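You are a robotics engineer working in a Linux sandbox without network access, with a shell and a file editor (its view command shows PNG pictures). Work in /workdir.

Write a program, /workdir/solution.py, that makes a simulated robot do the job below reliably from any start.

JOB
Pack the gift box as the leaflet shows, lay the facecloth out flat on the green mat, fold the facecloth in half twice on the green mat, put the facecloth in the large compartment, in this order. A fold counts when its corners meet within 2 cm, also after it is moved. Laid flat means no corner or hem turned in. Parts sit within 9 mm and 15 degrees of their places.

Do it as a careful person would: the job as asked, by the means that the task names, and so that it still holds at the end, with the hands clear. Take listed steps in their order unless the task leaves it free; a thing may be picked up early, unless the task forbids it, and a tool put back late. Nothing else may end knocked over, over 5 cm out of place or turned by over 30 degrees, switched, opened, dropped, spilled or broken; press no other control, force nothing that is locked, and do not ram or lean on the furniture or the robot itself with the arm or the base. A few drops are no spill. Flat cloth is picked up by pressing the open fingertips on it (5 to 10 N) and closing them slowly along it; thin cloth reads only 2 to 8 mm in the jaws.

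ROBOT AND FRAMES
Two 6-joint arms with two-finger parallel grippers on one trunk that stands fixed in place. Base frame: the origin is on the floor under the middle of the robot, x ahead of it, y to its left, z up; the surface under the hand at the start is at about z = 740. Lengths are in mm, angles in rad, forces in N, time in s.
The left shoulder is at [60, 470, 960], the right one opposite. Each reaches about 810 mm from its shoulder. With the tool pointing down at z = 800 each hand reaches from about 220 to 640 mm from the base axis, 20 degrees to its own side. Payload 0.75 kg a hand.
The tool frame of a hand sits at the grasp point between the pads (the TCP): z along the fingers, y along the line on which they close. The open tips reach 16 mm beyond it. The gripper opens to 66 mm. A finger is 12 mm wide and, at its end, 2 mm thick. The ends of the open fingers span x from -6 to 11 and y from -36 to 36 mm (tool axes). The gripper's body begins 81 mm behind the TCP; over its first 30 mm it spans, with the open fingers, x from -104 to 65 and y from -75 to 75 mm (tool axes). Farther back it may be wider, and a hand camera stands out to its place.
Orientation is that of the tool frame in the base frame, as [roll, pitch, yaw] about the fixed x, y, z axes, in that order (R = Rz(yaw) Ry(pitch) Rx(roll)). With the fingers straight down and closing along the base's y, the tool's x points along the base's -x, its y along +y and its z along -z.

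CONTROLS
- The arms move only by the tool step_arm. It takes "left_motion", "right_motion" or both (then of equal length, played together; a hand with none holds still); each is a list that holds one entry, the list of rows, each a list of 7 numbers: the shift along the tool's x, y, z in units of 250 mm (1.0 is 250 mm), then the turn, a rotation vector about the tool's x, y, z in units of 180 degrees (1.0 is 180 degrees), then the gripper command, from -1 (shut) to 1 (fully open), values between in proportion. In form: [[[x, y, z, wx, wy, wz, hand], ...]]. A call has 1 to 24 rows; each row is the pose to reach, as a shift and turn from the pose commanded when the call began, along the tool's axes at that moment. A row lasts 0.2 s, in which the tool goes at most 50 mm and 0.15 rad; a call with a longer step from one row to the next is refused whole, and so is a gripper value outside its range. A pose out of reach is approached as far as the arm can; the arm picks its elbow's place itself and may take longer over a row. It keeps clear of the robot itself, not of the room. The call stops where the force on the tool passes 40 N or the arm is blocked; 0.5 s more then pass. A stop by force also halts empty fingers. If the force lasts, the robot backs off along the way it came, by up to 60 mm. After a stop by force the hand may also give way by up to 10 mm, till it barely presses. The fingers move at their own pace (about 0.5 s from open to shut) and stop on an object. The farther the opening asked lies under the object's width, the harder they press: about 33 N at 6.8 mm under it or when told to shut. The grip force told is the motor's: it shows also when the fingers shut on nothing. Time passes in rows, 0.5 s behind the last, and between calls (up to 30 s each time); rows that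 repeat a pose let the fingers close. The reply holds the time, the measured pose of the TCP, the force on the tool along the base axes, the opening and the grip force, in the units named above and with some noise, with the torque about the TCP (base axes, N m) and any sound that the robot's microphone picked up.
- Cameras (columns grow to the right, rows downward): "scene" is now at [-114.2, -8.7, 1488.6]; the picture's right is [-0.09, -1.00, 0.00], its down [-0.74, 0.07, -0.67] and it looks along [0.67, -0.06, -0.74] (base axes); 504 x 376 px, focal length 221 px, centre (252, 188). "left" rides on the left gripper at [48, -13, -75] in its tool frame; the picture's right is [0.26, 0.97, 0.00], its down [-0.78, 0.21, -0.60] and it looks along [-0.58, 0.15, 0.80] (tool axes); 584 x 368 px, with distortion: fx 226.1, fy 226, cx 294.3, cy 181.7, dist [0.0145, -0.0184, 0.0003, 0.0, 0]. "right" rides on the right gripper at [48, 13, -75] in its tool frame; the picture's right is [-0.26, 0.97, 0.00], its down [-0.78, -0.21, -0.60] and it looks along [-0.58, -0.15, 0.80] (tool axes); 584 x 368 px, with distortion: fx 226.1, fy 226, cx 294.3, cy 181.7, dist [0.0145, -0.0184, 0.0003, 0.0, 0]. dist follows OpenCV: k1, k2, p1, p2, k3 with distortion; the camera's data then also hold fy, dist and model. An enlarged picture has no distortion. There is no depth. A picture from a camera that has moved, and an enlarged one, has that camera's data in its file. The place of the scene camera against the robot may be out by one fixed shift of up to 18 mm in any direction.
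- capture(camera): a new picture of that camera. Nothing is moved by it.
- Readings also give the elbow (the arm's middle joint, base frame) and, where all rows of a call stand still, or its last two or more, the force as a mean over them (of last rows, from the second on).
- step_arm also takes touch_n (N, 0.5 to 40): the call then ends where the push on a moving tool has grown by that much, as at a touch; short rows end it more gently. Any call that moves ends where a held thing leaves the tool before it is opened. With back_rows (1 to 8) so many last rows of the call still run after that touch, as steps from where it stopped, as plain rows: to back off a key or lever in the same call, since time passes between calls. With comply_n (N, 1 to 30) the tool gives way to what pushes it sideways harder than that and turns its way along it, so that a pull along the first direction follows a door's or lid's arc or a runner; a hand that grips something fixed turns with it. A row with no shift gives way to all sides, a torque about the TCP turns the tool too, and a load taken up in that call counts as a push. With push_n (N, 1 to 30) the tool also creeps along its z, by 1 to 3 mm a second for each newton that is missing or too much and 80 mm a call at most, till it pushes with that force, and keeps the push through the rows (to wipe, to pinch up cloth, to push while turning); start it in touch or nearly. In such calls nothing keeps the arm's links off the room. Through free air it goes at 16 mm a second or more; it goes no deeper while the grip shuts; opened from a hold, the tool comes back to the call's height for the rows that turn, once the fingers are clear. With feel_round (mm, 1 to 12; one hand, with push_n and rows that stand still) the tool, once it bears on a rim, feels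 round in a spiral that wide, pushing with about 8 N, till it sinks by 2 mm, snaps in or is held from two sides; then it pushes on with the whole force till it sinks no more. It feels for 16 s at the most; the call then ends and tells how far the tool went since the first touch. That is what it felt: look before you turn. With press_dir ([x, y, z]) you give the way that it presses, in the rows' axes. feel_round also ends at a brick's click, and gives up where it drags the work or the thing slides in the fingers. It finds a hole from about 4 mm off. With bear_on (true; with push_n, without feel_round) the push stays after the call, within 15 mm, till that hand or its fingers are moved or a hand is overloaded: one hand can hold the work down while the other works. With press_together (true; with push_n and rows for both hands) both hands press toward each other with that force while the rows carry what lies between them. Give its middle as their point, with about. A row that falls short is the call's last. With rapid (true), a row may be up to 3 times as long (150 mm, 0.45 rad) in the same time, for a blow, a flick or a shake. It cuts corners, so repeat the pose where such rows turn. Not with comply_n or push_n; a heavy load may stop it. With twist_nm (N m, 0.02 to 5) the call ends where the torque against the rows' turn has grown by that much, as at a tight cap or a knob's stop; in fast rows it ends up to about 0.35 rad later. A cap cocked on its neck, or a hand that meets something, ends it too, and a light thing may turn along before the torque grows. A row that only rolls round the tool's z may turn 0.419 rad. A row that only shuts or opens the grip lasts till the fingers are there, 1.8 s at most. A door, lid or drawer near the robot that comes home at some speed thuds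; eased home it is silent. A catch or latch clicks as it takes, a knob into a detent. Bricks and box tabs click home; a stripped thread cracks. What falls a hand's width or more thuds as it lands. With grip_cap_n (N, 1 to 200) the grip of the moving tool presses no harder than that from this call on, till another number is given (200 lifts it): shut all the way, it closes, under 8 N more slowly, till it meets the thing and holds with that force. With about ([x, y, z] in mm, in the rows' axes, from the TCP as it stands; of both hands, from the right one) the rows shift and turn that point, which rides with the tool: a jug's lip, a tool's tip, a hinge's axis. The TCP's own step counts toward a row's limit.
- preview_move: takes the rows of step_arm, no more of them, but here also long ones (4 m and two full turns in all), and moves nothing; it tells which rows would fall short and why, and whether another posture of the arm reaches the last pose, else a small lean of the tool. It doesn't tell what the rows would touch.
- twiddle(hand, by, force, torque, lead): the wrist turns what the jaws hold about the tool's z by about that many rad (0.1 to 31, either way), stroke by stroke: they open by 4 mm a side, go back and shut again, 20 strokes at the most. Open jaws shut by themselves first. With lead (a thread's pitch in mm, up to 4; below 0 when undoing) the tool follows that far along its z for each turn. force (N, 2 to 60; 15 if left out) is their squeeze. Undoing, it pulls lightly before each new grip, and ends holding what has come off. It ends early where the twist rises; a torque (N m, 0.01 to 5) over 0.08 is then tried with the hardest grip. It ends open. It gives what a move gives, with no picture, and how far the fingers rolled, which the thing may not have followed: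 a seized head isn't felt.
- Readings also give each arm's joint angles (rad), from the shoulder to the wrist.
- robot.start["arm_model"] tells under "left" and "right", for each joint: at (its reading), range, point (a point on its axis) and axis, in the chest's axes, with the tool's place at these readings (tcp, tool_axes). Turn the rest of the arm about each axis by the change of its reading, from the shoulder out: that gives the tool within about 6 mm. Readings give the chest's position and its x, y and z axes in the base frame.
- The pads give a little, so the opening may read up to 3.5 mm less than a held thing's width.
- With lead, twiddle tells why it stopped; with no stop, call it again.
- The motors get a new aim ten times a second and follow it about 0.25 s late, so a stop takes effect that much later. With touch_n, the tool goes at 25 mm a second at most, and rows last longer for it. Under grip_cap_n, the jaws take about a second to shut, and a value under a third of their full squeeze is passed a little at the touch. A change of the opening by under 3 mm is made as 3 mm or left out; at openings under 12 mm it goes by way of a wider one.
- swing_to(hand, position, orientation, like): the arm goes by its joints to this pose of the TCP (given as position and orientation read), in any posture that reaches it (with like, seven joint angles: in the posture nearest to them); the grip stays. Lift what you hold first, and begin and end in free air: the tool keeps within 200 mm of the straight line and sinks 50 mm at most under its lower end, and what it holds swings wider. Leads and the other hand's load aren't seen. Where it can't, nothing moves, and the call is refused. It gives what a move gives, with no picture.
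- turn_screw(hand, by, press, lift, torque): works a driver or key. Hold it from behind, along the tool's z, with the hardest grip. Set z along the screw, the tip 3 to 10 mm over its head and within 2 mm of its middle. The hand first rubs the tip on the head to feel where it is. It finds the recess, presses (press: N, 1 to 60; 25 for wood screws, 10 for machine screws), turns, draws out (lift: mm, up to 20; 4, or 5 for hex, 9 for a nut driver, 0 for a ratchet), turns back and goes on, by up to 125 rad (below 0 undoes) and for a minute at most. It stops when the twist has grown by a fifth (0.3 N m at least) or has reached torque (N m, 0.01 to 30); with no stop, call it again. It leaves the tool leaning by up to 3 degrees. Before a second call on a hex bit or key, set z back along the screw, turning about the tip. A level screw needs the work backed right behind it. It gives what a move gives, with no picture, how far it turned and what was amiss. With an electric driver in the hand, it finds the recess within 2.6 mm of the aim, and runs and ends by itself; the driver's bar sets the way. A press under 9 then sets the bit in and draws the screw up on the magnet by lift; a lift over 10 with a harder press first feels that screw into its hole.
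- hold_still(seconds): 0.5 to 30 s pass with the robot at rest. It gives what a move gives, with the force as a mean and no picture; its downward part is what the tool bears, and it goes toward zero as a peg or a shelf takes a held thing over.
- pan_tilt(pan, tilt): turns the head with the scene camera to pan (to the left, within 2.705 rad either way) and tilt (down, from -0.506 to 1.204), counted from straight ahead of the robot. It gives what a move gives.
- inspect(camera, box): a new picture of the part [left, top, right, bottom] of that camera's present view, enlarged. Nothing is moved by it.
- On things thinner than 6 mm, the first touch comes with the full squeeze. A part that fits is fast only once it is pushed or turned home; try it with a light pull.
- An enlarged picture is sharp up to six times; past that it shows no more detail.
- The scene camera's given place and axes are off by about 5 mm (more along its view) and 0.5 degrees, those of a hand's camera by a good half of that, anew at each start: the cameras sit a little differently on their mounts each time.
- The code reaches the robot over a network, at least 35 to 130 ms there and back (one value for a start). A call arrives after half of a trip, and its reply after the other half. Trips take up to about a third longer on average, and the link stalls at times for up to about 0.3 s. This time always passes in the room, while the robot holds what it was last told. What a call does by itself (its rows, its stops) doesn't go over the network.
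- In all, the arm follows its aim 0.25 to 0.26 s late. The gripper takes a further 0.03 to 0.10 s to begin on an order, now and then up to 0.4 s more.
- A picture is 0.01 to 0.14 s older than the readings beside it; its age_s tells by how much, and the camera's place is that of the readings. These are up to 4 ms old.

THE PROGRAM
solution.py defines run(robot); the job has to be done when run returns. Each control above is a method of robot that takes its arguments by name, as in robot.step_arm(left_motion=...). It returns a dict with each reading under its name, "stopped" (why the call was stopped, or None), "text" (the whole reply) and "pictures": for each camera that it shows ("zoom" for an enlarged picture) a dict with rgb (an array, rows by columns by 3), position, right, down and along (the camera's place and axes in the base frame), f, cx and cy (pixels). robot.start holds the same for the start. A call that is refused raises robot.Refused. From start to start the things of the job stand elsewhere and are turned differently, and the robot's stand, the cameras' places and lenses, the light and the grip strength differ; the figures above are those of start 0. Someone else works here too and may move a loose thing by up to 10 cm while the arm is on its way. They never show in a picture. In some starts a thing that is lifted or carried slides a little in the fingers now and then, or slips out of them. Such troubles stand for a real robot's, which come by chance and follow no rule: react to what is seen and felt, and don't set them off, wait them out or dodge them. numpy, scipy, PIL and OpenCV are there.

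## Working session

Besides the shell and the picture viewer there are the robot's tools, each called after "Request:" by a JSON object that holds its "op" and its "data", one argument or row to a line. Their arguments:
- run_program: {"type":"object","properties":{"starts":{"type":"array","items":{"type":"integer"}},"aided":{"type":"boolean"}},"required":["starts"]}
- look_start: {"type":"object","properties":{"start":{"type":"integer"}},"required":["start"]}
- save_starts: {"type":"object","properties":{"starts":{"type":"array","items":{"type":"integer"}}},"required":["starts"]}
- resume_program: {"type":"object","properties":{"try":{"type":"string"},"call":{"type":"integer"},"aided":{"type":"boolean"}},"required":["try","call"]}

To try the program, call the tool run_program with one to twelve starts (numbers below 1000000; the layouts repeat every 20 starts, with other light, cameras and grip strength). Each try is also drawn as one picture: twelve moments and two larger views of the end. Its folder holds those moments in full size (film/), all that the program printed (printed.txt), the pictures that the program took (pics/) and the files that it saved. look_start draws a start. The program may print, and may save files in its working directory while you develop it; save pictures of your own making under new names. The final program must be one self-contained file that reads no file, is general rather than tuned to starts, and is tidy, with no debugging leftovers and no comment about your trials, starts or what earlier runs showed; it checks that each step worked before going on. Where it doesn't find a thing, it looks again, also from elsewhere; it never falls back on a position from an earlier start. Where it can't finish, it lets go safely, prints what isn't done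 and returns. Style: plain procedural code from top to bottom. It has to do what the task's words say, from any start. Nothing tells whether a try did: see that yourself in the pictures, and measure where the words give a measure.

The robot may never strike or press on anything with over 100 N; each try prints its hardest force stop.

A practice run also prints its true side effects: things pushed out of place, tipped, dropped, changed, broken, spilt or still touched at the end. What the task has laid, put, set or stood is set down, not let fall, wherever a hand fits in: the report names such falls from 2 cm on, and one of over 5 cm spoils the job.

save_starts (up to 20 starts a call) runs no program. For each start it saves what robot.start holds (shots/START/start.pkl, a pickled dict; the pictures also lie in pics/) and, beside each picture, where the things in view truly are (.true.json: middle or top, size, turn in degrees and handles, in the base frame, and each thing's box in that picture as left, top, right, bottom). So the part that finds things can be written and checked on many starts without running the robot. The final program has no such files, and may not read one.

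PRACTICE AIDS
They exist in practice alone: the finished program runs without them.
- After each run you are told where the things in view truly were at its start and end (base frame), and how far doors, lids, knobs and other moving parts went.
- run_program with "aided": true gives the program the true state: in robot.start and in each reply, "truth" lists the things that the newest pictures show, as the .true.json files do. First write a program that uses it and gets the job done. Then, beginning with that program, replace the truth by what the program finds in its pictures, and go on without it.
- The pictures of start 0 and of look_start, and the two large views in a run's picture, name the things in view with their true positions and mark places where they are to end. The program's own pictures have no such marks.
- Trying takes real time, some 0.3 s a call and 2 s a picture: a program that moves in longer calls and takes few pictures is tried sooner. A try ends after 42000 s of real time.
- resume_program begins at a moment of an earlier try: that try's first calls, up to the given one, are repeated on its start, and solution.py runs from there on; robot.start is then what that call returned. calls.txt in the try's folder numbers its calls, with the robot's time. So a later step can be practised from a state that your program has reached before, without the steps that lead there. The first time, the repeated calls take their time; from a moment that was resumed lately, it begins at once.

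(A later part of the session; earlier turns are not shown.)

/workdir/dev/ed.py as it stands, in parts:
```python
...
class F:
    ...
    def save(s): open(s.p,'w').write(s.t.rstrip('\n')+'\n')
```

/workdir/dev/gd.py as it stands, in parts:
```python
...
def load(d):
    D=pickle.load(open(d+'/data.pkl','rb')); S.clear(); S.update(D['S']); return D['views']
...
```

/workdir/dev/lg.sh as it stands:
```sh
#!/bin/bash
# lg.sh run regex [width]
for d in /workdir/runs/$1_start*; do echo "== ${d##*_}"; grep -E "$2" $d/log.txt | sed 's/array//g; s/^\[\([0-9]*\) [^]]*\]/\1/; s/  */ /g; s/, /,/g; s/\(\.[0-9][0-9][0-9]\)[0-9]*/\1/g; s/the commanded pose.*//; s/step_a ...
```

Request:
{"op": "run_program", "data": {
  "starts": [2,3,5,7,9,11,14,18],
  "aided": true
}}

```text
start 2: the program ran to its end; ended at 1017 s after 594 calls; force stops 0; side effects: none; picture: runs/049_start2/film.png
truly, at the start (base frame, mm): gift box middle [501.0, -175.0, 760.0], turned -90.0 degrees; squid can middle [601.0, -353.0, 790.0], turned -120.0 degrees; meat loaf can middle [472.0, -520.0, 784.0], turned 63.0 degrees; bean can middle [501.0, -353.0, 790.0], turned -40.0 degrees; soap pack middle [476.0, -425.0, 790.0], turned 91.0 degrees; candle pack middle [372.0, -443.0, 801.0], turned -94.0 degrees; coffee pack middle [630.0, -443.0, 791.0], turned -88.0 degrees; biscuit pack middle [404.0, -361.0, 796.0], turned 4.0 degrees; facecloth middle [467.0, 132.0, 768.0], its own corners [[456.0, 203.0, 762.0], [502.0, 141.0, 746.0], [537.0, 180.0, 763.0], [342.0, 75.0, 754.0]], 22% lying open; green mat top [490.0, 136.0, 744.0], turned -92.0 degrees; large compartment top [434.0, -175.0, 743.0], turned -90.0 degrees; green mat middle [490.0, 136.0, 742.0], turned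 -92.0 degrees; gift goods board middle [501.0, -395.0, 743.0], turned -90.0 degrees
truly, at the end (base frame, mm): gift box middle [501.0, -175.0, 760.0], turned -90.0 degrees; squid can middle [601.0, -353.0, 790.0], turned -120.0 degrees; meat loaf can middle [472.0, -520.0, 784.0], turned 63.0 degrees; bean can middle [501.0, -353.0, 790.0], turned -40.0 degrees; soap pack middle [476.0, -425.0, 790.0], turned 91.0 degrees; candle pack middle [372.0, -443.0, 801.0], turned -94.0 degrees; coffee pack middle [630.0, -443.0, 791.0], turned -88.0 degrees; biscuit pack middle [404.0, -361.0, 796.0], turned 4.0 degrees; facecloth middle [454.0, 126.0, 747.0], its own corners [[332.0, 280.0, 757.0], [291.0, 8.0, 755.0], [566.0, -26.0, 747.0], [613.0, 247.0, 748.0]], 97% lying open; green mat top [490.0, 136.0, 744.0], turned -92.0 degrees; large compartment top [434.0, -175.0, 743.0], turned -90.0 degrees
['20>15']
RuntimeError: time limit

start 3: the program ran to its end; ended at 994 s after 554 calls; force stops 0; side effects: none; picture: runs/049_start3/film.png
truly, at the start (base frame, mm): gift box middle [501.0, -175.0, 760.0], turned -90.0 degrees; squid can middle [601.0, -353.0, 790.0], turned -120.0 degrees; meat loaf can middle [387.0, -356.0, 790.0], turned -44.0 degrees; bean can middle [501.0, -353.0, 790.0], turned -40.0 degrees; soap pack middle [473.0, -478.0, 790.0], turned -32.0 degrees; candle pack middle [369.0, -467.0, 801.0], turned -40.0 degrees; coffee pack middle [630.0, -443.0, 791.0], turned -88.0 degrees; biscuit pack middle [563.0, -525.0, 790.0], turned -93.0 degrees; facecloth middle [492.0, 94.0, 766.0], its own corners [[484.0, 163.0, 755.0], [526.0, 101.0, 746.0], [553.0, 146.0, 759.0], [365.0, 34.0, 751.0]], 23% lying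 open; green mat top [498.0, 132.0, 744.0], turned -89.0 degrees; large compartment top [434.0, -175.0, 743.0], turned -90.0 degrees; green mat middle [498.0, 132.0, 742.0], turned -89.0 degrees; gift goods board middle [501.0, -395.0, 743.0], turned -90.0 degrees
truly, at the end (base frame, mm): gift box middle [501.0, -175.0, 760.0], turned -90.0 degrees; squid can middle [601.0, -353.0, 790.0], turned -120.0 degrees; meat loaf can middle [387.0, -356.0, 790.0], turned -44.0 degrees; bean can middle [501.0, -353.0, 790.0], turned -40.0 degrees; soap pack middle [473.0, -478.0, 790.0], turned -32.0 degrees; candle pack middle [369.0, -467.0, 801.0], turned -40.0 degrees; coffee pack middle [630.0, -443.0, 791.0], turned -88.0 degrees; biscuit pack middle [563.0, -525.0, 790.0], turned -93.0 degrees; facecloth middle [414.0, 51.0, 767.0], its own corners [[397.0, -15.0, 747.0], [371.0, 19.0, 747.0], [461.0, -8.0, 753.0], [436.0, -10.0, 747.0]], 19% lying open; green mat top [498.0, 132.0, 744.0], turned -89.0 degrees; large compartment top [434.0, -175.0, 743.0], turned -90.0 degrees
['32>19', '27>28']
RuntimeError: time limit

start 5: the program ran to its end; ended at 1059 s after 621 calls; force stops 1, the hardest at 48 N; side effects: none; picture: runs/049_start5/film.png
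truly, at the start (base frame, mm): gift box middle [451.0, -125.0, 760.0], turned -90.0 degrees; squid can middle [551.0, -303.0, 790.0], turned -120.0 degrees; meat loaf can middle [308.0, -327.0, 790.0], turned 1.0 degrees; bean can middle [451.0, -303.0, 790.0], turned -40.0 degrees; soap pack middle [407.0, -479.0, 784.0], turned -112.0 degrees; candle pack middle [321.0, -411.0, 801.0], turned -161.0 degrees; coffee pack middle [580.0, -393.0, 791.0], turned -88.0 degrees; biscuit pack middle [429.0, -384.0, 796.0], turned -68.0 degrees; facecloth middle [417.0, 147.0, 767.0], its own corners [[412.0, 219.0, 760.0], [452.0, 153.0, 746.0], [485.0, 192.0, 764.0], [286.0, 95.0, 751.0]], 22% lying open; green mat top [441.0, 228.0, 744.0], turned -93.0 degrees; large compartment top [384.0, -125.0, 743.0], turned -90.0 degrees; gift goods board middle [451.0, -345.0, 743.0], turned -90.0 degrees; green mat middle [441.0, 228.0, 742.0], turned -93.0 degrees
truly, at the end (base frame, mm): gift box middle [451.0, -125.0, 760.0], turned -90.0 degrees; squid can middle [551.0, -303.0, 790.0], turned -120.0 degrees; meat loaf can middle [308.0, -327.0, 790.0], turned 1.0 degrees; bean can middle [451.0, -303.0, 790.0], turned -40.0 degrees; soap pack middle [407.0, -479.0, 784.0], turned -112.0 degrees; candle pack middle [321.0, -411.0, 801.0], turned -161.0 degrees; coffee pack middle [580.0, -393.0, 791.0], turned -88.0 degrees; biscuit pack middle [429.0, -384.0, 796.0], turned -68.0 degrees; facecloth middle [353.0, 146.0, 769.0], its own corners [[342.0, 79.0, 748.0], [366.0, 150.0, 757.0], [336.0, 164.0, 747.0], [305.0, 88.0, 747.0]], 18% lying open; green mat top [442.0, 228.0, 744.0], turned -93.0 degrees; large compartment top [384.0, -125.0, 743.0], turned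 -90.0 degrees
['20>25', '33>24']
RuntimeError: time limit

start 7: the program ran to its end; ended at 1063 s after 623 calls; force stops 0; side effects: none; picture: runs/049_start7/film.png
truly, at the start (base frame, mm): gift box middle [501.0, -175.0, 760.0], turned -90.0 degrees; squid can middle [601.0, -353.0, 790.0], turned -120.0 degrees; meat loaf can middle [550.0, -527.0, 784.0], turned -126.0 degrees; bean can middle [396.0, -334.0, 790.0], turned -123.0 degrees; soap pack middle [439.0, -534.0, 784.0], turned 107.0 degrees; candle pack middle [391.0, -433.0, 801.0], turned 25.0 degrees; coffee pack middle [573.0, -441.0, 791.0], turned -72.0 degrees; biscuit pack middle [479.0, -389.0, 796.0], turned -159.0 degrees; facecloth middle [500.0, 152.0, 766.0], its own corners [[490.0, 221.0, 760.0], [535.0, 159.0, 746.0], [559.0, 206.0, 756.0], [373.0, 95.0, 753.0]], 23% lying open; green mat top [498.0, 136.0, 744.0], turned -91.0 degrees; large compartment top [434.0, -175.0, 743.0], turned -90.0 degrees; green mat middle [498.0, 136.0, 742.0], turned -91.0 degrees; gift goods board middle [501.0, -395.0, 743.0], turned -90.0 degrees
truly, at the end (base frame, mm): gift box middle [501.0, -175.0, 760.0], turned -90.0 degrees; squid can middle [601.0, -353.0, 790.0], turned -120.0 degrees; meat loaf can middle [550.0, -527.0, 784.0], turned -126.0 degrees; bean can middle [396.0, -334.0, 790.0], turned -123.0 degrees; soap pack middle [439.0, -534.0, 784.0], turned 107.0 degrees; candle pack middle [391.0, -433.0, 801.0], turned 25.0 degrees; coffee pack middle [573.0, -441.0, 791.0], turned -72.0 degrees; biscuit pack middle [479.0, -389.0, 796.0], turned -159.0 degrees; facecloth middle [476.0, 140.0, 748.0], its own corners [[329.0, 17.0, 771.0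], [594.0, -7.0, 750.0], [622.0, 278.0, 747.0], [334.0, 274.0, 747.0]], 92% lying open; green mat top [498.0, 136.0, 744.0], turned -91.0 degrees; large compartment top [434.0, -175.0, 743.0], turned -90.0 degrees
[]
RuntimeError: time limit

start 9: the program ran to its end; ended at 967 s after 540 calls; force stops 0; side effects: none; picture: runs/049_start9/film.png
truly, at the start (base frame, mm): gift box middle [401.0, -175.0, 760.0], turned -90.0 degrees; squid can middle [501.0, -353.0, 790.0], turned -120.0 degrees; meat loaf can middle [272.0, -325.0, 790.0], turned -175.0 degrees; bean can middle [386.0, -380.0, 790.0], turned -20.0 degrees; soap pack middle [437.0, -535.0, 784.0], turned 8.0 degrees; candle pack middle [353.0, -514.0, 795.0], turned -172.0 degrees; coffee pack middle [530.0, -443.0, 791.0], turned -88.0 degrees; biscuit pack middle [262.0, -558.0, 759.0], turned -95.0 degrees; facecloth middle [463.0, 122.0, 767.0], its own corners [[446.0, 191.0, 763.0], [494.0, 133.0, 746.0], [527.0, 173.0, 762.0], [343.0, 57.0, 753.0]], 22% lying open; green mat top [390.0, 136.0, 744.0], turned -91.0 degrees; large compartment top [334.0, -175.0, 743.0], turned -90.0 degrees; gift goods board middle [401.0, -395.0, 743.0], turned -90.0 degrees; green mat middle [390.0, 136.0, 742.0], turned -91.0 degrees; gift leaflet middle [729.0, -71.0, 873.0], turned -100.0 degrees
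truly, at the end (base frame, mm): gift box middle [401.0, -175.0, 760.0], turned -90.0 degrees; squid can middle [501.0, -353.0, 790.0], turned -120.0 degrees; meat loaf can middle [272.0, -325.0, 790.0], turned -175.0 degrees; bean can middle [386.0, -380.0, 790.0], turned -20.0 degrees; soap pack middle [437.0, -535.0, 784.0], turned 8.0 degrees; candle pack middle [353.0, -514.0, 795.0], turned -172.0 degrees; coffee pack middle [530.0, -443.0, 791.0], turned -88.0 degrees; biscuit pack middle [262.0, -558.0, 759.0], turned -95.0 degrees; facecloth middle [313.0, 165.0, 764.0], its own corners [[327.0, 167.0, 786.0], [349.0, 145.0, 781.0], [353.0, 88.0, 747.0], [380.0, 120.0, 748.0]], 25% lying open; green mat top [390.0, 136.0, 744.0], turned -91.0 degrees; large compartment top [334.0, -175.0, 743.0], turned -90.0 degrees; gift goods board middle [401.0, -395.0, 743.0], turned -90.0 degrees
['14>12', '20>19']
RuntimeError: time limit

start 11: the program ran to its end; ended at 1057 s after 605 calls; force stops 0; side effects: none; picture: runs/049_start11/film.png
truly, at the start (base frame, mm): gift box middle [473.0, -223.0, 760.0], turned -90.0 degrees; squid can middle [551.0, -403.0, 790.0], turned -120.0 degrees; meat loaf can middle [357.0, -464.0, 790.0], turned -12.0 degrees; bean can middle [334.0, -381.0, 790.0], turned -2.0 degrees; soap pack middle [441.0, -484.0, 790.0], turned -125.0 degrees; candle pack middle [319.0, -574.0, 795.0], turned -165.0 degrees; coffee pack middle [580.0, -493.0, 791.0], turned -88.0 degrees; biscuit pack middle [419.0, -579.0, 790.0], turned -169.0 degrees; facecloth middle [409.0, 73.0, 764.0], its own corners [[402.0, 159.0, 758.0], [446.0, 90.0, 746.0], [501.0, 20.0, 747.0], [296.0, 36.0, 747.0]], 28%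 lying open; green mat top [451.0, 93.0, 744.0], turned -89.0 degrees; large compartment top [406.0, -223.0, 743.0], turned -90.0 degrees; green mat middle [451.0, 93.0, 742.0], turned -89.0 degrees; gift goods board middle [451.0, -445.0, 743.0], turned -90.0 degrees
truly, at the end (base frame, mm): gift box middle [474.0, -223.0, 760.0], turned -90.0 degrees; squid can middle [551.0, -403.0, 790.0], turned -120.0 degrees; meat loaf can middle [357.0, -464.0, 790.0], turned -12.0 degrees; bean can middle [334.0, -381.0, 790.0], turned -2.0 degrees; soap pack middle [441.0, -484.0, 790.0], turned -125.0 degrees; candle pack middle [319.0, -574.0, 795.0], turned -165.0 degrees; coffee pack middle [580.0, -493.0, 791.0], turned -88.0 degrees; biscuit pack middle [419.0, -579.0, 790.0], turned -169.0 degrees; facecloth middle [426.0, 96.0, 748.0], its own corners [[566.0, 245.0, 748.0], [281.0, 220.0, 757.0], [273.0, -24.0, 746.0], [555.0, -41.0, 748.0]], 93% lying open; green mat top [451.0, 93.0, 744.0], turned -89.0 degrees; large compartment top [406.0, -223.0, 743.0], turned -90.0 degrees; gift goods board middle [451.0, -445.0, 743.0], turned -90.0 degrees
['21>15', '21>24']
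RuntimeError: time limit

start 14: the program ran to its end; ended at 939 s after 515 calls; force stops 0; side effects: none; picture: runs/049_start14/film.png
truly, at the start (base frame, mm): gift box middle [451.0, -225.0, 760.0], turned -90.0 degrees; squid can middle [551.0, -403.0, 790.0], turned -120.0 degrees; meat loaf can middle [375.0, -385.0, 790.0], turned 0.0 degrees; bean can middle [451.0, -403.0, 790.0], turned -40.0 degrees; soap pack middle [494.0, -493.0, 790.0], turned -87.0 degrees; candle pack middle [404.0, -583.0, 795.0], turned 39.0 degrees; coffee pack middle [580.0, -493.0, 791.0], turned -88.0 degrees; biscuit pack middle [320.0, -524.0, 796.0], turned -48.0 degrees; facecloth middle [484.0, 69.0, 768.0], its own corners [[460.0, 146.0, 762.0], [515.0, 82.0, 746.0], [548.0, 122.0, 772.0], [378.0, 0.0, 748.0]], 22% lying open; green mat top [450.0, 84.0, 744.0], turned -91.0 degrees; large compartment top [384.0, -225.0, 743.0], turned -90.0 degrees; green mat middle [450.0, 84.0, 742.0], turned -91.0 degrees; gift goods board middle [451.0, -445.0, 743.0], turned -90.0 degrees; gift leaflet middle [765.0, -97.0, 873.0], turned -93.0 degrees
truly, at the end (base frame, mm): gift box middle [451.0, -225.0, 760.0], turned -90.0 degrees; squid can middle [551.0, -403.0, 790.0], turned -120.0 degrees; meat loaf can middle [375.0, -385.0, 790.0], turned 0.0 degrees; bean can middle [451.0, -403.0, 790.0], turned -40.0 degrees; soap pack middle [494.0, -493.0, 790.0], turned -87.0 degrees; candle pack middle [404.0, -583.0, 795.0], turned 39.0 degrees; coffee pack middle [580.0, -493.0, 791.0], turned -88.0 degrees; biscuit pack middle [320.0, -524.0, 796.0], turned -48.0 degrees; facecloth middle [357.0, 12.0, 766.0], its own corners [[346.0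, 58.0, 747.0], [330.0, -53.0, 746.0], [351.0, -65.0, 747.0], [374.0, -25.0, 746.0]], 23% lying open; green mat top [450.0, 83.0, 744.0], turned -91.0 degrees; large compartment top [384.0, -225.0, 743.0], turned -90.0 degrees; gift goods board middle [451.0, -445.0, 743.0], turned -90.0 degrees
['27>24', '19>17']
RuntimeError: time limit

start 18: the program ran to its end; ended at 1102 s after 633 calls; force stops 0; side effects: none; picture: runs/049_start18/film.png
truly, at the start (base frame, mm): gift box middle [445.0, -123.0, 760.0], turned -89.0 degrees; squid can middle [551.0, -303.0, 790.0], turned -120.0 degrees; meat loaf can middle [373.0, -469.0, 784.0], turned -175.0 degrees; bean can middle [466.0, -482.0, 784.0], turned -127.0 degrees; soap pack middle [349.0, -306.0, 790.0], turned 148.0 degrees; candle pack middle [469.0, -288.0, 801.0], turned -165.0 degrees; coffee pack middle [580.0, -393.0, 791.0], turned -88.0 degrees; biscuit pack middle [370.0, -383.0, 796.0], turned -104.0 degrees; facecloth middle [448.0, 152.0, 767.0], its own corners [[435.0, 224.0, 773.0], [479.0, 172.0, 746.0], [498.0, 213.0, 771.0], [345.0, 48.0, 749.0]], 24% lying open; green mat top [446.0, 197.0, 744.0], turned -87.0 degrees; large compartment top [377.0, -125.0, 743.0], turned -89.0 degrees; gift goods board middle [451.0, -345.0, 743.0], turned -90.0 degrees; green mat middle [446.0, 197.0, 742.0], turned -87.0 degrees
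truly, at the end (base frame, mm): gift box middle [445.0, -123.0, 760.0], turned -89.0 degrees; squid can middle [551.0, -303.0, 790.0], turned -120.0 degrees; meat loaf can middle [373.0, -469.0, 784.0], turned -175.0 degrees; bean can middle [466.0, -482.0, 784.0], turned -127.0 degrees; soap pack middle [349.0, -309.0, 790.0], turned 149.0 degrees; candle pack middle [469.0, -288.0, 801.0], turned -165.0 degrees; coffee pack middle [580.0, -393.0, 791.0], turned -88.0 degrees; biscuit pack middle [370.0, -383.0, 796.0], turned -104.0 degrees; facecloth middle [355.0, 229.0, 760.0], its own corners [[374.0, 107.0, 747.0], [297.0, 73.0, 772.0], [406.0, 317.0, 747.0], [408.0, 382.0, 743.0]], 31% lying open; green mat top [446.0, 197.0, 744.0], turned -87.0 degrees; large compartment top [377.0, -124.0, 743.0], turned -89.0 degrees
['25>03']
RuntimeError: time limit
```

```bash
cd /workdir/dev; ./lg.sh 049 'ACCEPT|STACK|TAKE left|EASED|STOP' 150 | sed 's/stayed//' 
```

```text
== start11
119 ACCEPT 1.0 [[128,-119,3],[-159,-132,4],[-177,147,3],[105,165,9]]
138 STACK1 True a 5 b 8 sR 1 sL 0 [[-145,-143,4],[-150,-144,11],[-131,143,3],[-139,143,8]] [153,156]
153 TAKE left 4.9  0.0 52.884 31.860 [[-145,-142,4],[-151,-144,11],[-128,121,88],[-139,115,97]]
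164 STACK2 True 0 3d 30 xy 21 [[-5,-4,11],[7,-16,13],[16,-8,27]] at [-179,298,3]
199 STACK3 True 3d 25 xy 15 [[-13,-8,8],[-4,-9,13],[-5,5,26]] at [-122,-58,2]
214 STOP row 2 (right hand): the held thing left the tool; 
289 STOP row 3 (left hand): the held thing left the tool; 
317 ACCEPT 0.98 [[119,-141,3],[-169,-134,3],[105,146,3],[-169,140,16]]
336 STACK1 True a 8 b -1 sR -6 sL -9 [[-139,-149,6],[-147,-143,8],[-144,135,7],[-143,144,18]] [154,153]
352 TAKE left 4.9  0.0 54.895 34.984 [[-139,-149,6],[-149,-139,8],[-138,109,91],[-145,106,107]]
364 EASED [[-157,-14,6],[-164,-10,10],[-133,226,73],[-139,212,83]]
372 STACK2 True 12 3d 24 xy 21 [[-8,3,7],[7,-11,8],[12,2,20]] at [-178,300,3]
405 STACK3 True 3d 24 xy 24 [[-10,4,5],[9,-11,8],[8,5,19]] at [-135,-61,2]
505 STOP row 3 (left hand): the held thing left the tool; 
 cloth = flatten_cloth(); log('ACCEPT',lies_open(),stack()); ckpt('fine%d' % k); out.append(back_end(cloth,'',k))
== start14
102 STOP row 4 (left hand): the held thing left the tool; 
163 STOP row 1 (left hand): the held thing left the tool; 
183 ACCEPT 0.99 [[-170,-151,3],[107,-139,6],[-180,125,3],[106,150,5]]
202 STACK1 True a 9 b 10 sR 4 sL 3 [[-141,-145,3],[-150,-149,6],[-129,140,3],[-139,137,6]] [154,154]
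218 TAKE left 5.1  0.0 55.890 35.364 [[-141,-144,3],[-151,-146,7],[-120,115,91],[-136,114,92]]
230 EASED [[-158,-7,3],[-166,-15,6],[-135,227,79],[-119,231,80]]
238 STACK2 True 12 3d 35 xy 27 [[-8,-9,6],[3,-19,16],[18,-16,28]] at [-159,304,3]
273 STACK3 True 3d 34 xy 24 [[-11,-5,5],[0,-13,15],[13,-4,29]] at [-126,-63,2]
314 STOP row 3 (left hand): the held thing left the tool; 
402 ACCEPT 0.97 [[116,-139,3],[-155,-142,6],[110,146,3],[-168,140,9]]
407 STOP row 1 (right hand): the held thing left the tool; 
422 STACK1 True a 8 b 2 sR -2 sL -4 [[-137,-149,4],[-145,-147,11],[-140,137,9],[-142,141,16]] [156,147]
438 TAKE left 4.8  0.0 52.714 34.983 [[-137,-149,4],[-145,-142,10],[-140,115,79],[-143,119,89]]
450 STACK2 True 0 3d 21 xy 19 [[-8,6,7],[-4,-13,16],[-3,1,20]] at [-152,300,4]
485 STACK3 True 3d 21 xy 17 [[-9,-5,5],[-8,-15,15],[-9,0,17]] at [-135,-52,2]
500 STOP row 3 (right hand): the held thing left the tool; 
 cloth = flatten_cloth(); log('ACCEPT',lies_open(),stack()); ckpt('fine%d' % k); out.append(back_end(cloth,'',k))
== start18
98 STOP row 2 (left hand): the held thing left the tool; 
139 STOP row 3 (left hand): the held thing left the tool; 
188 STOP row 2 (left hand): the held thing left the tool; 
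232 STOP row 3 (left hand): the held thing left the tool; 
320 STOP row 4 (left hand): the held thing left the tool; 
406 ACCEPT 0.99 [[129,-141,3],[-158,-153,3],[105,146,3],[-172,124,18]]
425 STACK1 True a 10 b -2 sR 5 sL 6 [[-137,-146,3],[-147,-151,7],[-142,140,3],[-140,134,20]] [156,136]
441 TAKE left 5.0  0.642 48.164 34.594 [[-137,-145,3],[-148,-147,7],[-130,126,72],[-141,111,87]]
460 TAKE left 5.0  0.305 40.700 31.684 [[-138,-144,3],[-149,-142,7],[-139,119,81],[-140,105,99]]
465 EASED [[-143,-11,3],[-152,-10,7],[-139,237,67],[-136,213,76]]
473 STACK2 True 12 3d 28 xy 25 [[-10,2,5],[-21,-6,5],[-25,3,16]] at [-133,303,3]
506 STACK3 True 3d 203 xy 203 [[-11,-11,2],[-14,-4,11],[-56,187,1]] at [-131,-52,2]
547 STOP row 1 (left hand): the held thing left the tool; 
 cloth = flatten_cloth(); log('ACCEPT',lies_open(),stack()); ckpt('fine%d' % k); out.append(back_end(cloth,'',k))
== start2
51 STOP row 4 (left hand): the held thing left the tool; 
128 ACCEPT 0.99 [[113,-156,3],[-171,-141,4],[118,131,3],[-166,141,11]]
148 STACK1 True a 4 b 2 sR -6 sL -9 [[-143,-142,5],[-147,-136,10],[-123,143,3],[-125,152,16]] [154,147]
163 TAKE left 5.0  0.0 49.272 34.148 [[-144,-141,5],[-149,-132,10],[-118,128,72],[-132,123,94]]
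174 STACK2 True 0 3d 20 xy 20 [[-1,-14,10],[-5,6,10],[7,-1,22]] at [-155,297,3]
207 STACK3 True 3d 20 xy 15 [[-10,-1,7],[-7,-10,11],[-3,4,21]] at [-132,-57,2]
221 STOP row 2 (right hand): the held thing left the tool; 
319 STOP row 2 (left hand): the held thing left the tool; 
465 STOP row 3 (left hand): the held thing left the tool; 
507 STOP row 3 (left hand): the held thing left the tool; 
575 STOP row 1 (left hand): the held thing left the tool; 
 cloth = flatten_cloth(); log('ACCEPT',lies_open(),stack()); ckpt('fine%d' % k); out.append(back_end(cloth,'',k))
== start3
89 STOP row 1 (left hand): the held thing left the tool; 
90 STOP row 2 (left hand): the held thing left the tool; 
115 ACCEPT 0.99 [[-168,-145,3],[118,-142,3],[-174,136,3],[113,146,3]]
121 STOP row 1 (left hand): the held thing left the tool; 
136 STACK1 True a 11 b 7 sR -2 sL -4 [[-133,-149,5],[-144,-147,9],[-136,138,3],[-143,142,9]] [154,154]
152 TAKE left 4.9  0.0 50.129 31.428 [[-133,-148,7],[-145,-142,8],[-120,114,86],[-137,121,89]]
163 STACK2 True 0 3d 34 xy 32 [[-11,6,8],[4,-21,10],[18,-8,19]] at [-157,299,5]
196 STACK3 True 3d 22 xy 19 [[-10,3,8],[-1,-6,15],[8,9,20]] at [-136,-59,4]
211 STOP row 2 (right hand): the held thing left the tool; 
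324 STOP row 2 (left hand): the held thing left the tool; 
325 STOP row 2 (left hand): the held thing left the tool; 
410 STOP row 2 (left hand): the held thing left the tool; 
435 ACCEPT 1.0 [[-167,-138,7],[118,-140,12],[114,143,3],[-172,144,5]]
455 STACK1 True a 16 b 4 sR -10 sL -13 [[-130,-154,3],[-146,-144,13],[-140,131,4],[-144,144,7]] [155,151]
471 TAKE left 4.9  0.0 51.792 32.926 [[-130,-154,3],[-148,-141,12],[-134,109,86],[-145,118,97]]
483 EASED [[-154,-9,3],[-169,0,12],[-132,240,69],[-141,236,85]]
491 STACK2 True 12 3d 27 xy 27 [[-6,-16,9],[-16,9,10],[2,1,21]] at [-157,293,3]
526 STACK3 True 3d 28 xy 28 [[-4,-10,9],[-17,15,9],[-1,11,20]] at [-130,-61,2]
 cloth = flatten_cloth(); log('ACCEPT',lies_open(),stack()); ckpt('fine%d' % k); out.append(back_end(cloth,'',k))
== start5
95 STOP row 3 (left hand): the held thing left the tool; 
102 STOP row 2 (left hand): the held thing left the tool; 
128 ACCEPT 1.0 [[-163,-141,3],[119,-143,3],[-167,141,3],[120,145,3]]
148 STACK1 True a 2 b 5 sR 0 sL -2 [[-152,-144,4],[-154,-144,10],[-138,142,3],[-143,144,8]] [152,154]
164 TAKE left 5.0  0.0 52.570 32.849 [[-152,-143,5],[-155,-143,10],[-136,125,77],[-140,125,86]]
176 EASED [[-161,-66,5],[-163,-68,11],[-137,193,66],[-142,186,73]]
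184 STACK2 True 12 3d 21 xy 20 [[-2,-2,10],[8,-18,11],[10,-8,21]] at [-173,294,4]
217 STACK3 True 3d 26 xy 25 [[-5,-8,8],[7,-24,10],[6,-9,20]] at [-138,-45,2]
231 STOP row 3 (right hand): the held thing left the tool; 
257 STOP row 2 (left hand): the held thing left the tool; 
352 STOP row 3 (left hand): the held thing left the tool; 
357 STOP row 15 (left hand): the held thing left the tool; 
377 STOP row 3 (left hand): the held thing left the tool; 
428 STOP row 1 (left hand): the force on the tool passed its limit at 48 N (the readings are from after the stop); 
429 STOP row 1 (left hand): the held thing left the tool; 
509 ACCEPT 1.0 [[124,-168,5],[-161,-161,8],[-157,125,4],[132,121,4]]
515 STOP row 1 (left hand): the held thing left the tool; 
516 STOP row 2 (left hand): the held thing left the tool; 
517 STOP row 2 (left hand): the held thing left the tool; 
532 STACK1 True a 1 b 9 sR -2 sL -3 [[-147,-148,3],[-148,-146,15],[-135,140,3],[-144,143,10]] [152,156]
547 TAKE left 5.9  0.0 48.890 33.501 [[-147,-147,3],[-151,-138,15],[-121,116,60],[-141,121,97]]
558 STACK2 True 0 3d 33 xy 33 [[-4,8,9],[9,-22,10],[19,-6,23]] at [-178,304,3]
591 STACK3 True 3d 34 xy 24 [[13,-6,19],[-2,13,19],[19,12,28]] at [-147,-55,2]
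606 STOP row 2 (right hand): the held thing left the tool; 
 cloth = flatten_cloth(); log('ACCEPT',lies_open(),stack()); ckpt('fine%d' % k); out.append(back_end(cloth,'',k))
== start7
96 STOP row 1 (left hand): the held thing left the tool; 
112 STOP row 10 (left hand): the arm was blocked; 
114 STOP row 13 (right hand): the arm was blocked; 
191 STOP row 11 (left hand): the held thing left the tool; 
251 STOP row 2 (left hand): the held thing left the tool; 
356 STOP row 2 (left hand): the held thing left the tool; 
394 STOP row 3 (left hand): the held thing left the tool; 
429 STOP row 1 (left hand): the held thing left the tool; 
512 STOP row 4 (left hand): the held thing left the tool; 
549 STOP row 2 (left hand): the held thing left the tool; 
 cloth = flatten_cloth(); log('ACCEPT',lies_open(),stack()); ckpt('fine%d' % k); out.append(back_end(cloth,'',k))
== start9
97 STOP row 3 (left hand): the held thing left the tool; 
101 STOP row 2 (left hand): the held thing left the tool; 
126 ACCEPT 1.0 [[110,-143,5],[-169,-144,9],[120,145,3],[-169,141,7]]
146 STACK1 True a 3 b 1 sR 2 sL 0 [[-150,-145,3],[-153,-147,13],[-145,142,3],[-146,142,13]] [151,148]
161 TAKE left 4.8  0.0 45.881 30.333 [[-150,-145,3],[-154,-145,14],[-135,122,78],[-141,120,88]]
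172 STACK2 True 0 3d 19 xy 14 [[-5,-2,10],[1,-14,13],[4,-7,20]] at [-175,299,3]
205 STACK3 True 3d 18 xy 12 [[-7,-5,11],[3,-8,13],[0,4,20]] at [-134,-63,2]
220 STOP row 3 (right hand): the held thing left the tool; 
221 STOP row 1 (right hand): the held thing left the tool; 
293 STOP row 3 (left hand): the held thing left the tool; 
389 ACCEPT 0.99 [[-181,-123,2],[105,-130,3],[106,157,3],[-174,149,17]]
394 STOP row 3 (right hand): the held thing left the tool; 
411 STACK1 True a 10 b -3 sR -5 sL 0 [[-134,-151,5],[-144,-146,7],[-144,138,3],[-141,138,20]] [156,149]
426 TAKE left 4.8  0.0 46.546 30.948 [[-135,-149,5],[-145,-144,7],[-131,122,74],[-139,108,94]]
441 EASED [[-151,-15,5],[-161,-9,7],[-135,241,68],[-137,213,77]]
450 STACK2 True 12 3d 21 xy 20 [[-10,6,6],[-2,-12,8],[0,-5,21]] at [-162,300,3]
485 STACK3 True 3d 20 xy 19 [[-13,5,4],[-2,-10,9],[-5,6,20]] at [-132,-61,2]
 cloth = flatten_cloth(); log('ACCEPT',lies_open(),stack()); ckpt('fine%d' % k); out.append(back_end(cloth,'',k))
```

```bash
cd /workdir/dev; cat t34.py; python3 t34.py 049 | cut -c1-170
```

```text
import re,glob,sys
rows=[]
for d in [d for r in sys.argv[1].split(',') for d in sorted(glob.glob(f'/workdir/runs/{r}_start*'))]:
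    g=None; st=[]; pin=[]; short=''; dist=''
    for l in open(d+'/log.txt'):
        if m:=re.search(r'\] grab ([\d.]+)',l): g=float(m.group(1)); st=[]; pin=[]; short=''
        if m:=re.search(r"take_lowest_corner -> True.*'right': \([\d.]+, [\d.]+, (\[.*?\])",l): dist=min(eval(m.group(1)))
        if m:=re.search(r'\] stretch \S+ ([\d.]+)',l): st.append(round(float(m.group(1))))
        if m:=re.search(r'\] pinch \d+ \[\(([\d.]+)',l): pin.append(float(m.group(1)))
        if (m:=re.search(r'LAY 0 .*short (\[.*\])',l)): short=m.group(1)
        if (m:=re.search(r'\] flat area.*open ([\d.]+)',l)) and g is not None:
            rows.append((g,dist,st,pin,short,m.group(1),d.split('/')[-1])); g=None
for r in sorted(rows,key=lambda r:r[0]): print(*r)
1.5 43 [384, 240] [4.4, 2.5] [ 7.9 45.7] 0.38 049_start7
1.8 22 [310] []  0.31 049_start18
2.1 7 [385, 255, 258] [4.2, 4.2, 11.1] [ -2.2 -22.7] 0.97 049_start14
2.1 26 [392, 245] [9.0] [ 0.7 13.8] 0.97 049_start2
2.2 38 [395, 273, 264] [4.4, 4.4, 11.5, 9.6] [ 9.8 13.4] 0.99 049_start9
2.4 28 [392, 280, 262] [2.7, 4.2, 12.0, 0.0, 6.3] [12.2 10.9] 0.99 049_start14
2.5 37 [385, 237] [4.1, 0.0, 4.9] [38.5 47.3] 0.91 049_start18
2.5 30 [388, 220] [4.3, 0.0, 6.3] [ 3.4 37.6] 0.96 049_start18
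2.5 24 [392, 247] [5.0, 0.0, 4.7] [25.5 30.5] 0.97 049_start18
2.5 12 [390, 253, 259] [4.4, 4.6, 12.8] [  3.  -25.9] 1.0 049_start3
2.5 33 [386, 259, 254] [0.0, 4.3, 4.0, 8.4, 9.3] [22.2 17.4] 1.0 049_start5
2.5 44 [217] [10.8]  0.28 049_start5
2.5 25 [389, 248] [4.8, 7.3] [21.6 38.4] 0.93 049_start7
2.5 28 [386, 250] [4.2, 0.0, 0.0, 5.0] [38.8 24. ] 0.95 049_start7
2.5 26 [383, 256] [4.6, 0.0, 0.0, 0.0, 0.0, 6.3] [18.  25.5] 0.93 049_start7
2.5 21 [379, 237] [5.5] [11.8 32.8] 0.92 049_start7
2.6 22 [390, 271] [0.0, 4.6, 8.2] [28.5 15.4] 0.99 049_start2
2.7 18 [378, 271, 260] [2.7, 4.2, 5.3, 7.2] [26.4 -4.5] 1.0 049_start11
2.7 25 [380, 248, 265] [0.0, 7.6, 4.9, 4.2, 8.0] [ 24.8 -11.3] 0.98 049_start11
2.7 29 [383] [0.0, 0.0, 0.0, 3.8]  0.51 049_start11
2.7 32 [392, 242] [4.6] [11.9 40.2] 0.93 049_start11
2.7 25 [388, 235] [6.3, 2.7]  0.34 049_start14
2.7 19 [390, 234] [7.6, 2.5]  0.38 049_start7
2.9 22 [389, 274, 253] [3.4, 3.8, 14.2, 0.0, 13.3] [ 11.8 -18.3] 0.99 049_start18
2.9 25 [394, 250] [5.9, 11.4] [ 22.3 144.4] 0.51 049_start2
2.9 26 [394, 247, 258] [4.4, 4.5, 8.5, 9.3, 8.5] [17.1 -9.4] 0.99 049_start3
3.0 19 [388, 254, 255] [5.4, 4.5, 11.5, 8.2] [ -1.6 -27. ] 0.99 049_start2
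3.0 20 [398, 253, 257] [0.0, 4.4, 4.4, 8.9, 3.0] [ 9.1 26.8] 1.0 049_start9
3.0 31 [389, 241] [0.0, 6.7, 2.6] [ 13.1 146. ] 0.51 049_start9
3.1 31 [275, 384] [5.0, 3.7, 5.9] [127. 127.] 0.44 049_start5
4.2 38 [195] [4.2]  0.27 049_start2
4.2 31 [381, 241] [7.1, 5.2] [ 32.7 142.7] 0.56 049_start7
4.5 27 [258, 240] [4.0, 8.3] [100.4 121.7] 0.7 049_start3
6.5 33 [376, 254, 259] [4.7, 4.3, 9.6] [13.3 17.2] 1.0 049_start5
```

```bash
cd /workdir/dev; ./lg.sh 049 'flat area|-> |STOP|LAY|survey area' 135 | awk '/== start7/,/== start9/' | sed 's/ hems//; s/(left hand): the held thing left the tool/slip/' | head -75
```

```text
== start7
41 flat area 0.248 [148.1 131.8 111.5 229.8] bulge 34 mid [ 9.3 17.2] flat False open 0.23
48 survey area 0.22 [([585,99],9.4,26),([503,221],10.3,15),([442,223],10.7,45),([370,102],11.8,28),([414,81],14.1,35)]
55 pinch -> True {'left': (2.9,18.8,[153,158,198,16])}
76 take_lowest_corner -> True {'left': (2.3,17.4,[248,368,228,15]),'right': (1.5,19.4,[141,43,166,346])}
83 lay_tent -> True {'left': (2.3,17.1,[245,406,227,14]),'right': (1.5,19.1,[233,41,210,397])}
92 survey area 0.33 [([533,161],3.1,17),([439,363],12.7,26),([388,43],19.6,25),([364,110],22.6,47)]
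96 STOP row 1 slip; 
100 pinch -> True {'left': (4.4,19.1,[18,236,46,256]),'right': (1.5,18.4,[232,42,209,372])}
109 LAY 0 [270. 258.] short [ 7.9 45.7]
111 lay_square -> {'left': (4.2,18.1,[18,265,354,261]),'right': (1.1,17.8,[252,44,228,347])}
112 STOP row 10 (left hand): the arm was blocked; 
114 STOP row 13 (right hand): the arm was blocked; 
121 flat area 0.410 [314.7 16. 307.1 113.9] bulge 90 mid [-73.2 -72.2] flat False open 0.38
128 survey area 0.36 [([311,111],1.0,6),([371,-63],2.1,3),([511,-26],8.2,15),([484,-56],8.3,13),([388,-15],9.1,5)]
134 pinch -> True {'left': (2.5,19.5,[31,161,288,169])}
166 take_lowest_corner -> True {'left': (2.3,19.5,[28,227,354,230]),'right': (2.7,19.3,[357,170,19,153])}
174 lay_tent -> True {'left': (2.3,19.0,[28,221,410,248]),'right': (2.7,19.0,[400,252,20,236])}
183 survey area 0.44 [([531,159],6.1,13),([537,196],6.8,15),([382,396],10.4,22),([385,22],26.9,60)]
190 pinch -> True {'left': (6.7,23.0,[248,39,239,23]),'right': (2.7,19.5,[389,253,20,232])}
191 STOP row 11 slip; 
195 lay_square -> {'left': (0.0,0.1,[342,336,261,332]),'right': (2.7,18.8,[336,247,21,213])}
203 flat area 0.384 [161.3 154.5 165.1 180. ] bulge 31 mid [-28.9 -20.6] flat False open 0.38
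210 survey area 0.38 [([534,200],4.7,18),([575,90],5.0,17),([398,211],6.9,24),([505,21],8.8,27),([537,37],11.1,27)]
216 pinch -> True {'left': (2.5,18.5,[140,212,34,132])}
230 take_lowest_corner -> True {'left': (2.5,19.0,[358,211,33,270]),'right': (2.5,19.5,[25,137,319,101])}
238 lay_tent -> True {'left': (2.5,18.3,[413,221,26,215]),'right': (2.5,18.5,[24,244,405,214])}
247 survey area 0.33 [([526,187],4.3,20),([396,326],8.4,22),([475,341],17.9,25),([388,36],19.9,57)]
251 STOP row 2 slip; 
255 pinch -> True {'left': (4.8,18.3,[249,16,177,24]),'right': (2.5,18.7,[24,241,369,211])}
264 LAY 0 [270. 258.] short [21.6 38.4]
269 LAY 1 [251.7 225.4] short [-10.2 -6.1]
269 lay_square -> {'left': (4.4,17.3,[268,16,257,352]),'right': (2.3,18.6,[23,261,355,208])}
275 flat area 0.932 [265.7 282.1 286.4 246. ] bulge 12 mid [-6.4 7.2] flat False open 0.93
282 survey area 0.93 [([634,275],0.4,5),([603,-13],0.7,6),([347,273],2.2,6),([383,11],14.9,0),([351,4],15.0,31)]
288 pinch -> True {'left': (4.0,18.5,[364,258,21,262])}
308 take_lowest_corner -> True {'left': (3.8,17.8,[378,257,18,250]),'right': (4.2,19.6,[31,130,347,167])}
315 lay_tent -> True {'left': (3.6,17.2,[408,248,17,241]),'right': (4.2,19.4,[31,231,395,247])}
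324 survey area 0.43 [([541,165],2.7,12),([382,383],18.6,19),([391,19],19.9,35),([358,34],20.7,68)]
331 pinch -> True {'left': (7.1,19.8,[252,19,250,21]),'right': (4.2,19.8,[32,220,378,241])}
339 LAY 0 [270. 258.] short [ 32.7 142.7]
339 lay_square -> {'left': (6.1,16.1,[261,17,240,19]),'right': (4.2,19.5,[31,227,360,253])}
345 flat area 0.552 [277.2 278.5 196.3 222.7] bulge 16 mid [-80.4 36.8] flat False open 0.56
352 survey area 0.54 [([318,274],1.8,7),([305,-5],7.5,6),([599,281],10.1,12)]
356 STOP row 2 slip; 
360 pinch -> True {'left': (5.2,19.8,[398,248,19,261])}
373 take_lowest_corner -> True {'left': (4.6,16.9,[350,199,18,219]),'right': (2.5,18.6,[28,184,335,153])}
382 lay_tent -> True {'left': (3.6,17.5,[405,232,18,230]),'right': (2.3,18.3,[27,240,404,251])}
391 survey area 0.37 [([540,180],6.9,19),([411,355],11.1,20),([444,392],12.1,20),([378,28],16.8,37),([366,95],20.8,44)]
394 STOP row 3 slip; 
398 pinch -> True {'left': (4.2,19.4,[245,34,222,32]),'right': (2.3,18.8,[28,240,390,245])}
407 LAY 0 [270. 258.] short [38.8 24. ]
412 LAY 1 [237. 237.6] short [-0.8 -1. ]
412 lay_square -> {'left': (3.8,18.3,[259,329,233,32]),'right': (2.1,17.8,[27,232,377,248])}
418 flat area 0.955 [262.3 285.3 286.2 279.6] bulge 20 mid [-15.3 20.3] flat False open 0.95
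425 survey area 0.95 [([618,300],0.4,4),([330,282],0.6,5),([609,12],1.0,7),([326,19],5.2,12)]
429 STOP row 1 slip; 
445 pinch -> True {'left': (5.0,19.0,[377,244,10,271])}
458 take_lowest_corner -> True {'left': (4.4,17.1,[355,237,10,230]),'right': (2.5,19.2,[26,146,328,161])}
467 lay_tent -> True {'left': (4.2,16.6,[405,220,10,241]),'right': (2.5,18.9,[25,266,393,231])}
476 survey area 0.46 [([548,188],4.0,14),([410,385],8.1,10),([394,-11],48.0,35)]
482 pinch -> True {'left': (4.4,18.1,[261,24,232,37]),'right': (2.5,19.3,[25,256,389,232])}
490 LAY 0 [270. 258.] short [18. 25.5]
495 LAY 1 [254.7 236.3] short [ 1.9 -1.1]
495 lay_square -> {'left': (4.4,17.7,[267,22,247,350]),'right': (2.5,19.2,[18,260,366,224])}
501 flat area 0.938 [270.8 287.5 285.7 246.9] bulge 9 mid [-15.1 11.2] flat False open 0.93
508 survey area 0.93 [([618,284],0.4,4),([602,-4],0.7,6),([332,277],1.7,8),([350,2],9.3,27)]
512 STOP row 4 slip; 
529 pinch -> False {}
532 flat area 0.937 [271.2 285.2 286.3 247.6] bulge 9 mid [-15.4 11.6] flat False open 0.93
540 survey area 0.93 [([603,-4],0.8,6),([618,283],0.8,4),([332,277],1.2,6),([350,3],9.4,27)]
549 STOP row 2 slip; 
553 pinch -> True {'left': (4.8,17.1,[357,262,19,243])}
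581 take_lowest_corner -> True {'left': (4.4,16.0,[349,233,19,242]),'right': (2.5,19.0,[21,158,312,94])}
589 lay_tent -> True {'left': (4.4,16.0,[399,241,15,233]),'right': (2.5,18.9,[22,226,389,256])}
```

```bash
cd /workdir/runs; for d in 049_start*; do echo $d $(grep -c 'flat area' $d/log.txt) $(tail -1 $d/log.txt) $(grep -c 'take_lowest_corner ->' $d/log.txt); done; grep '\] flat area' 049_start*/log.txt | awk '$6>0.9' | sed 's/049_start//; s/.log.txt:\[/ /; s/ [0-9]*s [0-9]*r\] flat//' | cut -c1-120
```

```text
049_start11 7 [605 1057s 3360r] end 4
049_start14 6 [515 938s 3015r] end 3
049_start18 8 [633 1102s 3415r] end 5
049_start2 7 [594 1016s 3231r] end 5
049_start3 7 [554 994s 3280r] end 4
049_start5 8 [621 1059s 3449r] end 5
049_start7 9 [623 1063s 3399r] end 7
049_start9 7 [540 967s 3057r] end 4
11 119 area 1.018 hems [280.4 285.  287.4 289.5] bulge 5 mid [-22.6  14.7] flat True open 1.0
11 317 area 0.997 hems [275.4 280.7 288.  291.2] bulge 7 mid [-23.5   1.4] flat True open 0.98
11 605 area 0.939 hems [249.6 286.3 287.2 284.4] bulge 19 mid [-19.4   8.9] flat False open 0.93
14 183 area 0.999 hems [277.1 283.6 291.8 281.2] bulge 8 mid [-28.5   1.2] flat True open 0.99
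14 402 area 0.987 hems [283.4 279.8 291.2 278.3] bulge 11 mid [-15.9   4.4] flat True open 0.97
18 127 area 0.934 hems [269.3 286.4 281.6 260.5] bulge 12 mid [-8.   8.2] flat False open 0.91
18 219 area 0.960 hems [269.  278.8 276.4 267.5] bulge 15 mid [-23.2  19.2] flat False open 0.96
18 310 area 0.980 hems [272.8 281.2 286.8 286.6] bulge 9 mid [-20.3  12.6] flat False open 0.97
18 406 area 1.002 hems [284.3 273.2 286.3 291.5] bulge 8 mid [-19.2  -6.5] flat True open 0.99
2 128 area 1.018 hems [285.5 285.4 287.4 288. ] bulge 8 mid [-21.6  -6.9] flat True open 0.99
2 496 area 1.017 hems [271.  279.9 287.1 287.1] bulge 9 mid [-18.4  19.3] flat False open 0.99
2 594 area 0.993 hems [273.  289.  271.6 289.3] bulge 13 mid [-31.1  -9.6] flat False open 0.97
3 115 area 1.013 hems [281.4 288.6 289.1 290.5] bulge 8 mid [-22.5  -1.6] flat True open 0.99
3 435 area 1.012 hems [282.9 289.1 283.8 295. ] bulge 8 mid [-21.5   1.5] flat True open 1.0
5 128 area 1.014 hems [284.  290.7 288.9 286.1] bulge 8 mid [-18.2   1.7] flat True open 1.0
5 509 area 1.031 hems [287.8 291.  288.4 289.5] bulge 4 mid [-14.  -19.1] flat True open 1.0
7 275 area 0.932 hems [265.7 282.1 286.4 246. ] bulge 12 mid [-6.4  7.2] flat False open 0.93
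7 418 area 0.955 hems [262.3 285.3 286.2 279.6] bulge 20 mid [-15.3  20.3] flat False open 0.95
7 501 area 0.938 hems [270.8 287.5 285.7 246.9] bulge 9 mid [-15.1  11.2] flat False open 0.93
7 532 area 0.937 hems [271.2 285.2 286.3 247.6] bulge 9 mid [-15.4  11.6] flat False open 0.93
7 623 area 0.920 hems [257.4 288.1 285.4 259.8] bulge 20 mid [-14.   10.1] flat False open 0.92
9 126 area 1.016 hems [296.7 291.2 289.5 286.5] bulge 13 mid [-23.5   1.6] flat True open 1.0
9 389 area 0.999 hems [291.2 277.9 288.6 281.1] bulge 10 mid [-29.1  11.8] flat True open 0.99
```

```bash
cd /workdir/dev; cat > t37.py <<'EOF'
# flat views with open in [lo,hi]
import sys,glob,pickle,numpy as np
from PIL import Image, ImageDraw
lo,hi=float(sys.argv[2]),float(sys.argv[3]); ims=[]
for d in [d for r in sys.argv[1].split(',') for d in sorted(glob.glob(f'/workdir/runs/{r}_start*'))]:
    for v in pickle.load(open(d+'/data.pkl','rb'))['views']:
        o=v['truth'].get('facecloth',{}).get('lies_open',0)
        if v['tag']=='flat' and lo<=o<=hi:
            i=Image.fromarray(v['view']['rgb']); w,h=i.size; i=i.crop((w*.1,h*.12,w*.9,h*.95)).resize((330,250),Image.LANCZOS); ImageDraw.Draw(i).text((3,3),f"{d.split('start')[1]} c{v['call']} {o}",fill=(255,0,255)); ims.append(i)
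c=4; W=Image.new('RGB',(330*c,250*-(-len(ims)//c)))
for k,i in enumerate(ims): W.paste(i,(k%c*330,k//c*250))
W.save('/workdir/v/a.png')
EOF
rm -f ../v/a.png; python3 t37.py 049 0.9 0.985
```

```text
(no output)
```

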